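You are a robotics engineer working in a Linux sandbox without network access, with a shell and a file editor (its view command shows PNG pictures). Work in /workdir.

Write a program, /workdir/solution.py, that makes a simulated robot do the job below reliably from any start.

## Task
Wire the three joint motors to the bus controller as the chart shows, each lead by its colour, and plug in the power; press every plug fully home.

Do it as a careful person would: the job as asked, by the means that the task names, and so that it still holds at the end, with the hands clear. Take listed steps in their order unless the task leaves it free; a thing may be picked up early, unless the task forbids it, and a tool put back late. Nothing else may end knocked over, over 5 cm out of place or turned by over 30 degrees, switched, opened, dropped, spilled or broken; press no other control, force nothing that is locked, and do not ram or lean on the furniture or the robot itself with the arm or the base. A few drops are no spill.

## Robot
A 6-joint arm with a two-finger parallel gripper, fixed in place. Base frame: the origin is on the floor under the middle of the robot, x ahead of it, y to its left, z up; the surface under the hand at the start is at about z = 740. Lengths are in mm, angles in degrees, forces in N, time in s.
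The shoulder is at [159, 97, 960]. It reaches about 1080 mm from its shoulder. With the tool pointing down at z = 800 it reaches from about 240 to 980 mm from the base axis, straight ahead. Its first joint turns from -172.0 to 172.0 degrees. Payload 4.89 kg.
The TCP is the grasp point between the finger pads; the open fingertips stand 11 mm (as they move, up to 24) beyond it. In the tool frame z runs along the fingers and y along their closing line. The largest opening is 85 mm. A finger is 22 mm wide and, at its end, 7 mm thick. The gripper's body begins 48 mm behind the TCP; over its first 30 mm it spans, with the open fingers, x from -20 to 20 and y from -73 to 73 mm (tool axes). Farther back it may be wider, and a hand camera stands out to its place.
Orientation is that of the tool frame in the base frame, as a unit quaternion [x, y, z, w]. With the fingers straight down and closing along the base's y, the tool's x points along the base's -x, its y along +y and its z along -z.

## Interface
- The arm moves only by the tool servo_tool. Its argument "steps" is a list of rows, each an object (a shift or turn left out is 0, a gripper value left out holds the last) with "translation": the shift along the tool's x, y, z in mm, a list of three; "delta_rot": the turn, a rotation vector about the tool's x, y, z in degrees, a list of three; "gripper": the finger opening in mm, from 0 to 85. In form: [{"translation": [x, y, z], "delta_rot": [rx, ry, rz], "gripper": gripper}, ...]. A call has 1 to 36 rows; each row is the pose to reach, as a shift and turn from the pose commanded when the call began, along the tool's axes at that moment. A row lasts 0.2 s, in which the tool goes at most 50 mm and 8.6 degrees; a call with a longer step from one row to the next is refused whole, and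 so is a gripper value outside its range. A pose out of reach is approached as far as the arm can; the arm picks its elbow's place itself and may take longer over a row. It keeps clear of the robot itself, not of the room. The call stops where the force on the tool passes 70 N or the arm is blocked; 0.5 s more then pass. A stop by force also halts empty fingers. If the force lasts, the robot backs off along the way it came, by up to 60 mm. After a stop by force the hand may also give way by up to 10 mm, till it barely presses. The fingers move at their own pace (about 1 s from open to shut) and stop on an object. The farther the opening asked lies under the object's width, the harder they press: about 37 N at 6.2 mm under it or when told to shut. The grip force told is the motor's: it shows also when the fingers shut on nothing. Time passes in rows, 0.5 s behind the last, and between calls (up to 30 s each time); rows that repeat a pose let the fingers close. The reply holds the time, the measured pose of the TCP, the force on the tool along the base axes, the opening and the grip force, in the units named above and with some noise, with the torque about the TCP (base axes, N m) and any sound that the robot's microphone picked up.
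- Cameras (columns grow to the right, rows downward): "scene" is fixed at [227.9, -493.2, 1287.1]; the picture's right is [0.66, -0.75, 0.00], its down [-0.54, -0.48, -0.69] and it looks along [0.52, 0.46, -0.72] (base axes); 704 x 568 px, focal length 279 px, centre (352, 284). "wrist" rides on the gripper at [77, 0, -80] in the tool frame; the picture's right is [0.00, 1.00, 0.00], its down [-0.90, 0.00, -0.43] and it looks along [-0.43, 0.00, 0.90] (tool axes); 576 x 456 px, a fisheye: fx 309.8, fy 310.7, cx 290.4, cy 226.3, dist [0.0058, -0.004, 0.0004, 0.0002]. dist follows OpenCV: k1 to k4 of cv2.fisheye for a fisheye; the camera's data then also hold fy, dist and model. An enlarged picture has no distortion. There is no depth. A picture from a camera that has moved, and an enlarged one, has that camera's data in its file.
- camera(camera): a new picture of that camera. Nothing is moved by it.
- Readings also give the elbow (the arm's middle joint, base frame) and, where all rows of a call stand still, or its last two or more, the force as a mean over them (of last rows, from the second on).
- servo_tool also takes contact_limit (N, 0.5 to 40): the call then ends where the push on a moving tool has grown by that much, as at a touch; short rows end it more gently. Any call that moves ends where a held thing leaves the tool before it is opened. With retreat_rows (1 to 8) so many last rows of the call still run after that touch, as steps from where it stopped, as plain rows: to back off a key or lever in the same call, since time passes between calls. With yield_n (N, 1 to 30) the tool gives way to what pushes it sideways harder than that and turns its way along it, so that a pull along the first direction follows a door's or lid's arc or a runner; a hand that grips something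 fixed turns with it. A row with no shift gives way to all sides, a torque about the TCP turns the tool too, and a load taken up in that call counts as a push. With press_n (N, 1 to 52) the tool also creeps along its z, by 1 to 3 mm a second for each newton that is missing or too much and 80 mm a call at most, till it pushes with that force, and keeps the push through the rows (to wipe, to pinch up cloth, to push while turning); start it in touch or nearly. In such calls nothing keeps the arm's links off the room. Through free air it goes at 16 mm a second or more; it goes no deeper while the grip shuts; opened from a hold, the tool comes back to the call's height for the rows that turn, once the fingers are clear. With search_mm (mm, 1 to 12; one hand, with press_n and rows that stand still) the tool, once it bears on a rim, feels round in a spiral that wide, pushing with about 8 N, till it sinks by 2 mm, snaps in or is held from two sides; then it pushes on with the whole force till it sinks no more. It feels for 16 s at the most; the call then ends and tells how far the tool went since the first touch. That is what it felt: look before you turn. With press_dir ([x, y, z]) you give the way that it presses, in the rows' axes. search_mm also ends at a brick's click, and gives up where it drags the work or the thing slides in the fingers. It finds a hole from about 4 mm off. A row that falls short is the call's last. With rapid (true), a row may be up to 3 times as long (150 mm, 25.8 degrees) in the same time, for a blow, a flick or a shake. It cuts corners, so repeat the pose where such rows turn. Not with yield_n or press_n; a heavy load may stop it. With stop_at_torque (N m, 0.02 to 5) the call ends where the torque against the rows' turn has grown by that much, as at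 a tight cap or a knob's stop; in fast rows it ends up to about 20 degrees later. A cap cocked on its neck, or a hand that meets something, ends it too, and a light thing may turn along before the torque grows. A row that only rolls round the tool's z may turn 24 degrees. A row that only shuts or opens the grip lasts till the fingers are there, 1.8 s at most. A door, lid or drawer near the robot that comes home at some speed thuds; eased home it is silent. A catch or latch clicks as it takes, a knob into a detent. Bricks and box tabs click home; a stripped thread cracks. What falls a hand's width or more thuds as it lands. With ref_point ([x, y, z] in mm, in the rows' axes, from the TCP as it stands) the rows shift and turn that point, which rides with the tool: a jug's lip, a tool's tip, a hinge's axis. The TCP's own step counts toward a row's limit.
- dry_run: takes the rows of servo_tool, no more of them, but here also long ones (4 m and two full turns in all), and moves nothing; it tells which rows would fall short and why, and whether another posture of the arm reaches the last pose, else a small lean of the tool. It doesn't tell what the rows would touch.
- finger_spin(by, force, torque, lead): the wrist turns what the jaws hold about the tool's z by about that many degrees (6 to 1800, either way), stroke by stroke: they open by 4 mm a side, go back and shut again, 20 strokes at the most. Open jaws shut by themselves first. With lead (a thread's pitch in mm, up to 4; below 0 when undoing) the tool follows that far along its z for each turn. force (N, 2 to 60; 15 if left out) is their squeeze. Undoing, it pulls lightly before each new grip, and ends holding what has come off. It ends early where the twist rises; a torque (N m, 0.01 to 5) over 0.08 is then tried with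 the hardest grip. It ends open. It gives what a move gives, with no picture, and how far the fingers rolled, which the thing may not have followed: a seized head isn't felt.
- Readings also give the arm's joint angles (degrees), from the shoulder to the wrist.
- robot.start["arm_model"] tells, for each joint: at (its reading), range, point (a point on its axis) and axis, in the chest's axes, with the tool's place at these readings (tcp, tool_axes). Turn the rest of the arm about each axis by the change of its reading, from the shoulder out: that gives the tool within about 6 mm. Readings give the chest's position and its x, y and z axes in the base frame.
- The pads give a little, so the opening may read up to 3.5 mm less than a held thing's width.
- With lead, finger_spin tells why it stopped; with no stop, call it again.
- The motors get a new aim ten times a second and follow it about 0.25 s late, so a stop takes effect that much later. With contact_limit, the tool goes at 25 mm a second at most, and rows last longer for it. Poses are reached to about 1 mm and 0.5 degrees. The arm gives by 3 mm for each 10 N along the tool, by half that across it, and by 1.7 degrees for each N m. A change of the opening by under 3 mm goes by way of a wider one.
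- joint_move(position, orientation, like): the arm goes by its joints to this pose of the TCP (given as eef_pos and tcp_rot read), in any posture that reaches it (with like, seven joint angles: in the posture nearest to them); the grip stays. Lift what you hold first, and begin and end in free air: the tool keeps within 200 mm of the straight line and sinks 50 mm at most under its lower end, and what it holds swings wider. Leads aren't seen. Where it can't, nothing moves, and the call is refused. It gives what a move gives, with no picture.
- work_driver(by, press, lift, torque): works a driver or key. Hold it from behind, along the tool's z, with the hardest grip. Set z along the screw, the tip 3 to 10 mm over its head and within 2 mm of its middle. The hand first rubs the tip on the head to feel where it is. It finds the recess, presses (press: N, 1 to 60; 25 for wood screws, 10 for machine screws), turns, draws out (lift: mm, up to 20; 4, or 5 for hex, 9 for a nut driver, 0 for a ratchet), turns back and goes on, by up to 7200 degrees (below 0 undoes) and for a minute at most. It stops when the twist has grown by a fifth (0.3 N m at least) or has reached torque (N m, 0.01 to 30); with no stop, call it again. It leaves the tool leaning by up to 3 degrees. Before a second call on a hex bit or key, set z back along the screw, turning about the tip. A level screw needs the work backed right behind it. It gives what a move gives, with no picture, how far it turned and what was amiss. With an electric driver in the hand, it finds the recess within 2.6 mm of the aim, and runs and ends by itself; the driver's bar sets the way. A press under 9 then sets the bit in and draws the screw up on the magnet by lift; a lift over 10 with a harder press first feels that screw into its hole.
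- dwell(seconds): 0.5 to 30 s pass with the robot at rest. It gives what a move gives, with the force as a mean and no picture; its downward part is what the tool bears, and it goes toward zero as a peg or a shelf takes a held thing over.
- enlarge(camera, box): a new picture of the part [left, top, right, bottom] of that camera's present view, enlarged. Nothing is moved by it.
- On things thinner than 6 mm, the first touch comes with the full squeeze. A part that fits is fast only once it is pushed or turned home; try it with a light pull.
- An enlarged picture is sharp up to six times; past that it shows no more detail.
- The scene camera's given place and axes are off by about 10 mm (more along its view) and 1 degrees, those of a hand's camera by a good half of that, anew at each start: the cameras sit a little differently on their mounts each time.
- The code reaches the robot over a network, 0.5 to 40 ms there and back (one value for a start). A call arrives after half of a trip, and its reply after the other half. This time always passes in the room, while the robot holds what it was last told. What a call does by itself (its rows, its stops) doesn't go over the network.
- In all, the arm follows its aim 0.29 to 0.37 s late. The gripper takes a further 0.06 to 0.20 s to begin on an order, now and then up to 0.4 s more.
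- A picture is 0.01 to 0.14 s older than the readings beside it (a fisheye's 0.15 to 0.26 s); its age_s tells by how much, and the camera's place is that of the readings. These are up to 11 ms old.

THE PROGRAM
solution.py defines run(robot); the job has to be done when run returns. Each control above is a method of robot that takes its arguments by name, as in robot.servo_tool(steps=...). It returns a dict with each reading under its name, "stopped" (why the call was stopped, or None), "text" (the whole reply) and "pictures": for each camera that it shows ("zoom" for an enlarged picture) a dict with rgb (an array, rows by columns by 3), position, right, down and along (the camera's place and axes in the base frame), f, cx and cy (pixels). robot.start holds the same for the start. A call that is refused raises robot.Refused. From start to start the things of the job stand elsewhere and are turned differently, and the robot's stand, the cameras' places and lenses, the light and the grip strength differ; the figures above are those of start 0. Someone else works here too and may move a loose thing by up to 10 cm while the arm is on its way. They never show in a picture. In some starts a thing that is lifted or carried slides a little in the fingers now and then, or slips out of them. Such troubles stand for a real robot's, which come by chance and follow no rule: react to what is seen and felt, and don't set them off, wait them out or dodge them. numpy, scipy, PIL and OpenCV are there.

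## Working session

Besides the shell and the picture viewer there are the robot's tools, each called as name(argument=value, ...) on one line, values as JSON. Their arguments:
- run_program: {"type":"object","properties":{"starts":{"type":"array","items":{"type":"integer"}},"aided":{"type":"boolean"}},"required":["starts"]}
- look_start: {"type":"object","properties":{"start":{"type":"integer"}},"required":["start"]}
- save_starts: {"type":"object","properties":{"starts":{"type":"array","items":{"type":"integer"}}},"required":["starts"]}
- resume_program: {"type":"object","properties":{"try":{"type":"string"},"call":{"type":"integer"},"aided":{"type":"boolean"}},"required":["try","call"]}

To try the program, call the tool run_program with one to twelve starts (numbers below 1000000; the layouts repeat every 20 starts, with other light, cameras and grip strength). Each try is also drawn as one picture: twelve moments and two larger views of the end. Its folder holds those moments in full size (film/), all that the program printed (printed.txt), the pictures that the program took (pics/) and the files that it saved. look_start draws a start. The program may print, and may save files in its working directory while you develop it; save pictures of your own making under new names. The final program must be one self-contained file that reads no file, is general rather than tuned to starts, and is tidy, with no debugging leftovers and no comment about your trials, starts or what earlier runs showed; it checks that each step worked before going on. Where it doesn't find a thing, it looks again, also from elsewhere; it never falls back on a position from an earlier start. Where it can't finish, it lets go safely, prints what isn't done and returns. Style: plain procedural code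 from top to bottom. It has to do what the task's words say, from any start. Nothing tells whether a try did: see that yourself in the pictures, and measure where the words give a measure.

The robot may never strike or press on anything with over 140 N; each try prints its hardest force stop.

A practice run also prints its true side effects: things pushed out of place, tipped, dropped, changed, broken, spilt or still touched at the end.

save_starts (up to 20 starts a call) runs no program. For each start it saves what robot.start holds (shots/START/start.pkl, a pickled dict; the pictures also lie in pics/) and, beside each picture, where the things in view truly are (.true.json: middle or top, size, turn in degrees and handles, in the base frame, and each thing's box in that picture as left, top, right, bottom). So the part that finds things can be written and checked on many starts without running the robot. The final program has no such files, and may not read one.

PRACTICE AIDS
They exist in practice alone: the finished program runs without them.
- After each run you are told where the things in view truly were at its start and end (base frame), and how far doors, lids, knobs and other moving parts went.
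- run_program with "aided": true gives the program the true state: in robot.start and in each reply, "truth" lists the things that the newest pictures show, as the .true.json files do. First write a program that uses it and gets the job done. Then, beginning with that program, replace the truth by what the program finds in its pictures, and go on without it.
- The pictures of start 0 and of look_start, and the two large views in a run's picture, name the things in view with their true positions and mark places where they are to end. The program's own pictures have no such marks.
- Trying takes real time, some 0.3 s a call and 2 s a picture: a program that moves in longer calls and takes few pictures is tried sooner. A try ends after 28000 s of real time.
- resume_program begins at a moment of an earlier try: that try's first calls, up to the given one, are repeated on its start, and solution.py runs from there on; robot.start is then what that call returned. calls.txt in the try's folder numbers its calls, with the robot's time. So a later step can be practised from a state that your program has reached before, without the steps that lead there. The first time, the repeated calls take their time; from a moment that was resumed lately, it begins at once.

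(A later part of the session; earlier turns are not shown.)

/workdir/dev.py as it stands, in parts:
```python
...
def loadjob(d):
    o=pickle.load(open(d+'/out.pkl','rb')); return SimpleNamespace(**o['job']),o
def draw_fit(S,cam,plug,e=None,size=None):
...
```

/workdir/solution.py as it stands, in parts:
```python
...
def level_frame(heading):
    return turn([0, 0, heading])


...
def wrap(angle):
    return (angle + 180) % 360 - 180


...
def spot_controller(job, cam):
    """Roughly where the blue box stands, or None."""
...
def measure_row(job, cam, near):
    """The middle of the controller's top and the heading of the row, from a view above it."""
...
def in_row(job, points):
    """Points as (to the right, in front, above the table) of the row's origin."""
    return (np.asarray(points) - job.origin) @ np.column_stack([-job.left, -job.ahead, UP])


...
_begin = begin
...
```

View /workdir/tmp/a.png

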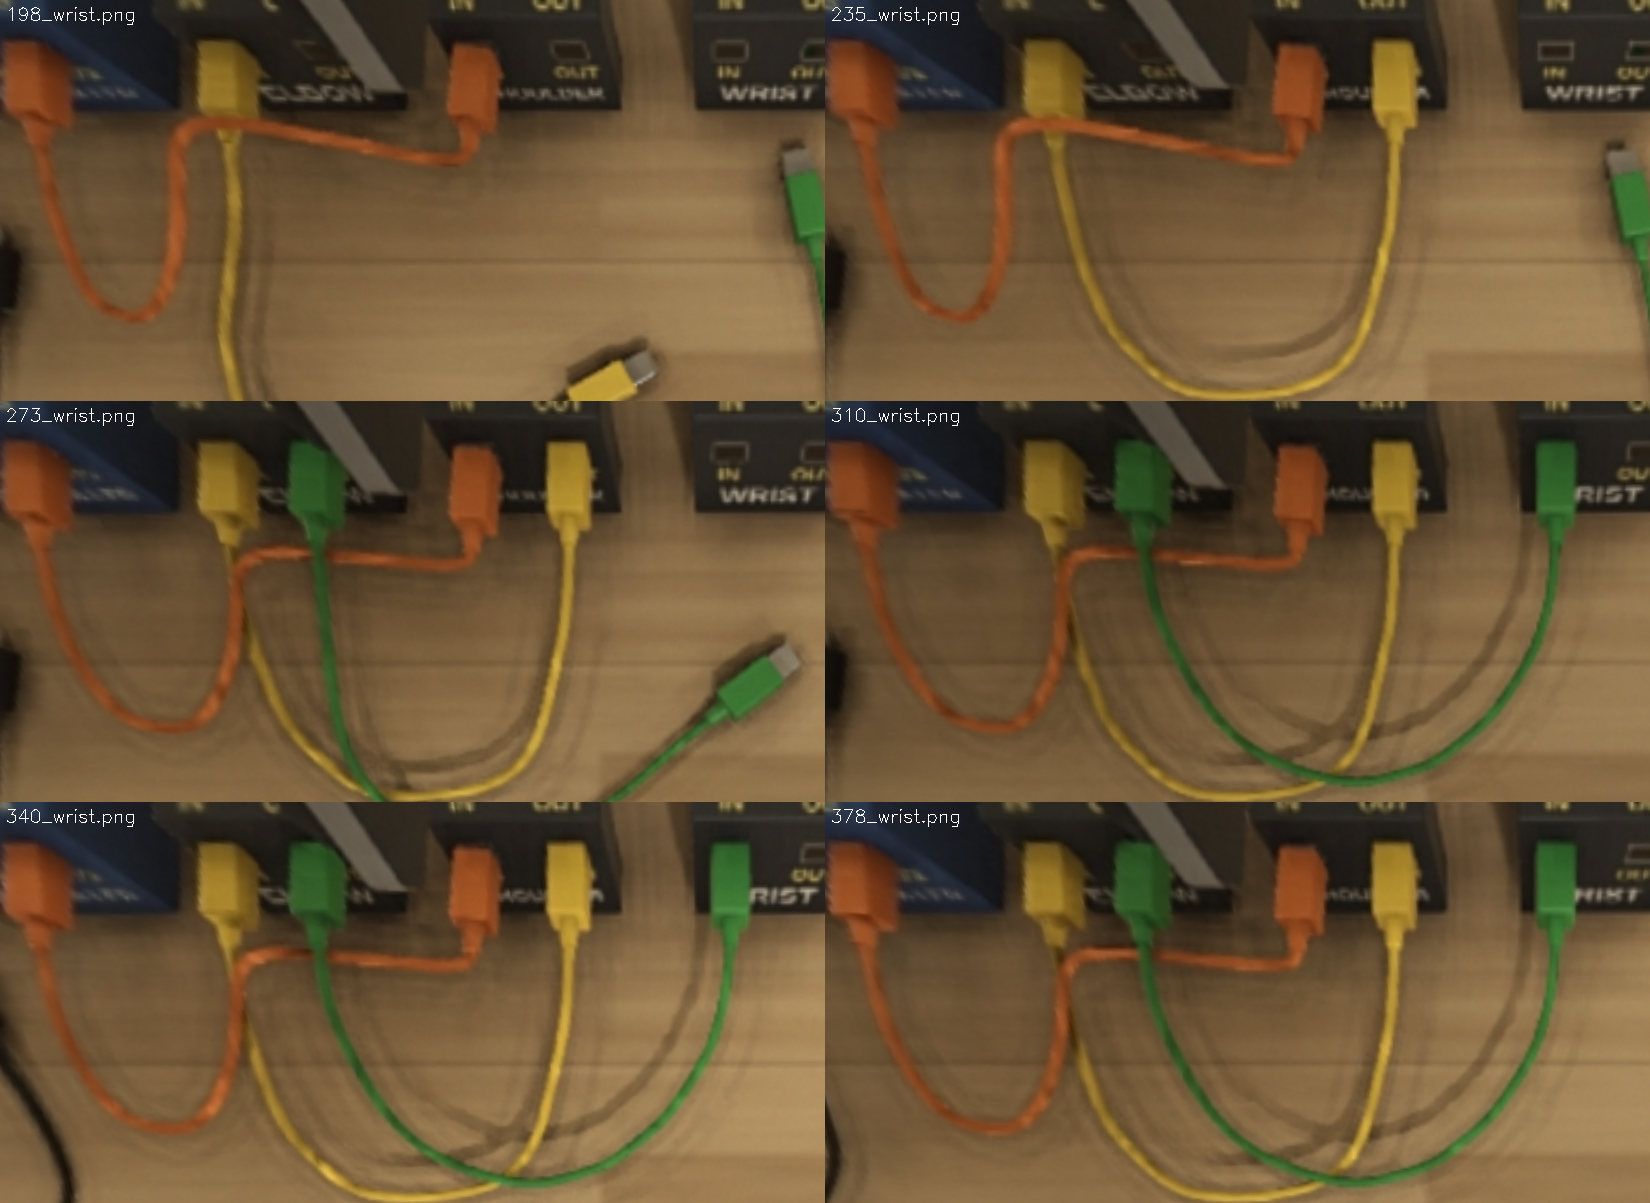

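```bash
cd /workdir && cat > t_lay.py <<'E'
import solution as S, dev, numpy as np, cv2, glob, json, pickle
from solution import *
from types import SimpleNamespace
ims=[]
for k in range(20):
    st=pickle.load(open(f'shots/{k}/start.pkl','rb'))
    job=S._begin(SimpleNamespace(start=st))
    w=spot_controller(job,job.wrist)
    tr={}
    for f in glob.glob(f'shots/{k}/pics/*.true.json'):
        t=json.load(open(f)); t=t if isinstance(t,list) else t.get('things',t)
        for th in t: tr[(th['name'],tuple(th.get('middle',th.get('top'))))]=th
    job.heading=-45; job.ahead,job.left=level_frame(-45).T[:2]
    m=measure_row(job,job.wrist,w)
    job.origin=np.array([*(m[0][:2] if m else w[:2]),740])-28*job.ahead
    out=[]
    for c in ('black','orange','yellow','green'):
        ps=sorted([(in_row(job,p)[0].round(),in_row(job,p)[1].round(),round(wrap(th.get('turn',th.get('turned',0))+135))) for (n,p),th in tr.items() if n==c+' plug'])
        out.append(c[0]+' '+' '.join(f'({int(a)},{int(b)},{h})' for a,b,h in ps))
    print(k,job.origin[:2].round(),' | '.join(out))
E
python3 t_lay.py; python3 -c "
import json;print(json.load(open('/workdir/shots/0/pics/000_wrist.true.json')))" | cut -c1-600
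```

```text
{'time_s': 0.0, 'things': [{'name': 'orange lead', 'centre': [475.0, -196.0, 743.0], 'corners': [[551.0, -211.0, 746.0], [471.0, -148.0, 742.0], [427.0, -196.0, 742.0], [488.0, -273.0, 746.0]], 'top_z': 746.0, 'box': [293, 79, 394, 179]}, {'name': 'orange plug', 'centre': [568.0, -228.0, 746.0], 'size': [15.0, 13.0, 51.0], 'yaw': -136.0, 'tilt': 90, 'foot_top_z': [740.0, 753.0], 'box': [308, 174, 341, 204]}, {'name': 'orange plug', 'centre': [505.0, -290.0, 746.0], 'size': [15.0, 13.0, 51.0], 'yaw': -136.0, 'tilt': 90, 'foot_top_z': [740.0, 753.0], 'box': [262, 126, 294, 157]}, {'name': 'yelloTraceback (most recent call last):
  File "/workdir/t_lay.py", line 12, in <module>
    for th in t: tr[(th['name'],tuple(th.get('middle',th.get('top'))))]=th
                                ~~~~~^^^^^^^^^^^^^^^^^^^^^^^^^^^^^^^^
TypeError: 'NoneType' object is not iterable
```

```bash
cd /workdir && sed -i "s/th.get('middle',th.get('top'))/th['centre']/; s/th.get('turn',th.get('turned',0))/th['yaw']/" t_lay.py && python3 t_lay.py
```

```text
0 [ 631. -307.] b (-78,68,-2) | o (-11,100,-1) (77,101,-1) | y (135,131,-14) (220,152,-15) | g (200,73,-35) (273,123,-35)
1 [ 541. -387.] b (-55,72,-2) | o (-6,66,17) (83,40,17) | y (46,54,-14) (122,85,-7) | g (266,59,15) (352,36,15)
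2 [ 654. -419.] b (-63,46,-6) | o (-11,93,-18) (72,120,-18) | y (137,104,-20) (220,133,-20) | g (318,48,12) (404,30,12)
3 [ 656. -465.] b (-35,34,-6) | o (-91,33,0) (-2,32,0) | y (72,123,-22) (154,156,-22) | g (256,150,12) (343,133,12)
4 [ 588. -402.] b (-18,37,7) | o (18,55,9) (105,41,9) | y (120,111,-19) (202,139,-20) | g (211,57,-14) (296,78,-14)
5 [ 582. -321.] b (-35,65,-7) | o (13,52,6) (100,43,6) | y (62,109,-36) (132,162,-36) | g (182,77,38) (251,23,38)
6 [ 640. -381.] b (-43,52,0) | o (-3,98,-7) (84,108,-7) | y (148,130,-12) (235,149,-12) | g (288,76,15) (373,54,15)
7 [ 631. -402.] b (-40,17,-3) | o (-41,96,23) (39,61,23) | y (172,91,27) (250,51,27) | g (331,61,26) (410,22,26)
8 [ 671. -397.] b (-50,14,-6) | o (21,49,8) (108,37,8) | y (154,32,9) (241,18,9) | g (271,114,12) (357,96,12)
9 [ 561. -480.] b (-70,49,2) | o (-34,57,-7) (54,60,-7) | y (19,61,-15) (103,83,-18) | g (167,50,17) (251,24,17)
10 [ 762. -348.] b (-36,96,-4) | o (22,89,5) (110,81,5) | y (60,150,7) (148,142,6) | g (222,145,-10) (309,159,-10)
11 [ 559. -418.] b (-43,24,-3) | o (-119,85,-6) (-32,94,-6) | y (116,128,16) (201,104,16) | g (267,116,8) (354,104,8)
12 [ 658. -469.] b (-39,71,0) | o (19,30,-30) (95,75,-30) | y (144,71,8) (231,59,8) | g (271,125,0) (359,125,0)
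13 [ 651. -311.] b (-5,74,-2) | o (29,115,-5) (117,123,-5) | y (165,66,-11) (252,83,-11) | g (276,205,7) (363,194,7)
14 [ 536. -386.] b (-54,73,2) | o (-99,60,5) (-11,52,5) | y (30,146,-16) (115,170,-16) | g (259,23,-24) (339,59,-24)
15 [ 728. -446.] b (-18,115,3) | o (25,140,13) (110,120,13) | y (167,112,-8) (254,124,-8) | g (292,77,4) (380,71,4)
16 [ 664. -486.] b (-44,66,-8) | o (4,136,30) (79,91,30) | y (124,96,-12) (214,108,-11) | g (288,64,10) (375,49,10)
17 [ 693. -377.] b (-46,44,7) | o (8,93,-14) (94,114,-13) | y (140,134,8) (227,122,8) | g (279,56,-30) (354,100,-30)
18 [ 722. -481.] b (-50,69,-6) | o (12,60,-30) (88,104,-30) | y (152,93,-24) (232,129,-24) | g (322,37,12) (408,18,12)
19 [ 643. -397.] b (-61,28,6) | o (6,47,0) (94,47,0) | y (143,32,-19) (226,60,-19) | g (291,35,-11) (378,52,-11)
```

```bash
cd /workdir && cat > t_hold.py <<'E'
import solution as S, dev, numpy as np, cv2, glob
from solution import *
ims=[]
for d,idx in (('010_start6',(0,-3,-1)),('010_start18',(4,-3,-2)),('010_start2',(0,-2))):
    job,o=dev.loadjob('runs/'+d)
    H=[l for l in job.log if l[0]=='hold']
    for i in idx:
        _,cam,guess,plug,p,R,gap=H[i]
        im=dev.draw_fit(S,cam,guess,plug.edges[0],450)
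        ims.append(np.clip((im/255.)**0.6*255,0,255).astype(np.uint8))
cv2.imwrite('tmp/a.png',np.vstack([np.hstack(ims[:4]),np.hstack(ims[4:8])]))
E
python3 t_hold.py
```

```text
(no output)
```

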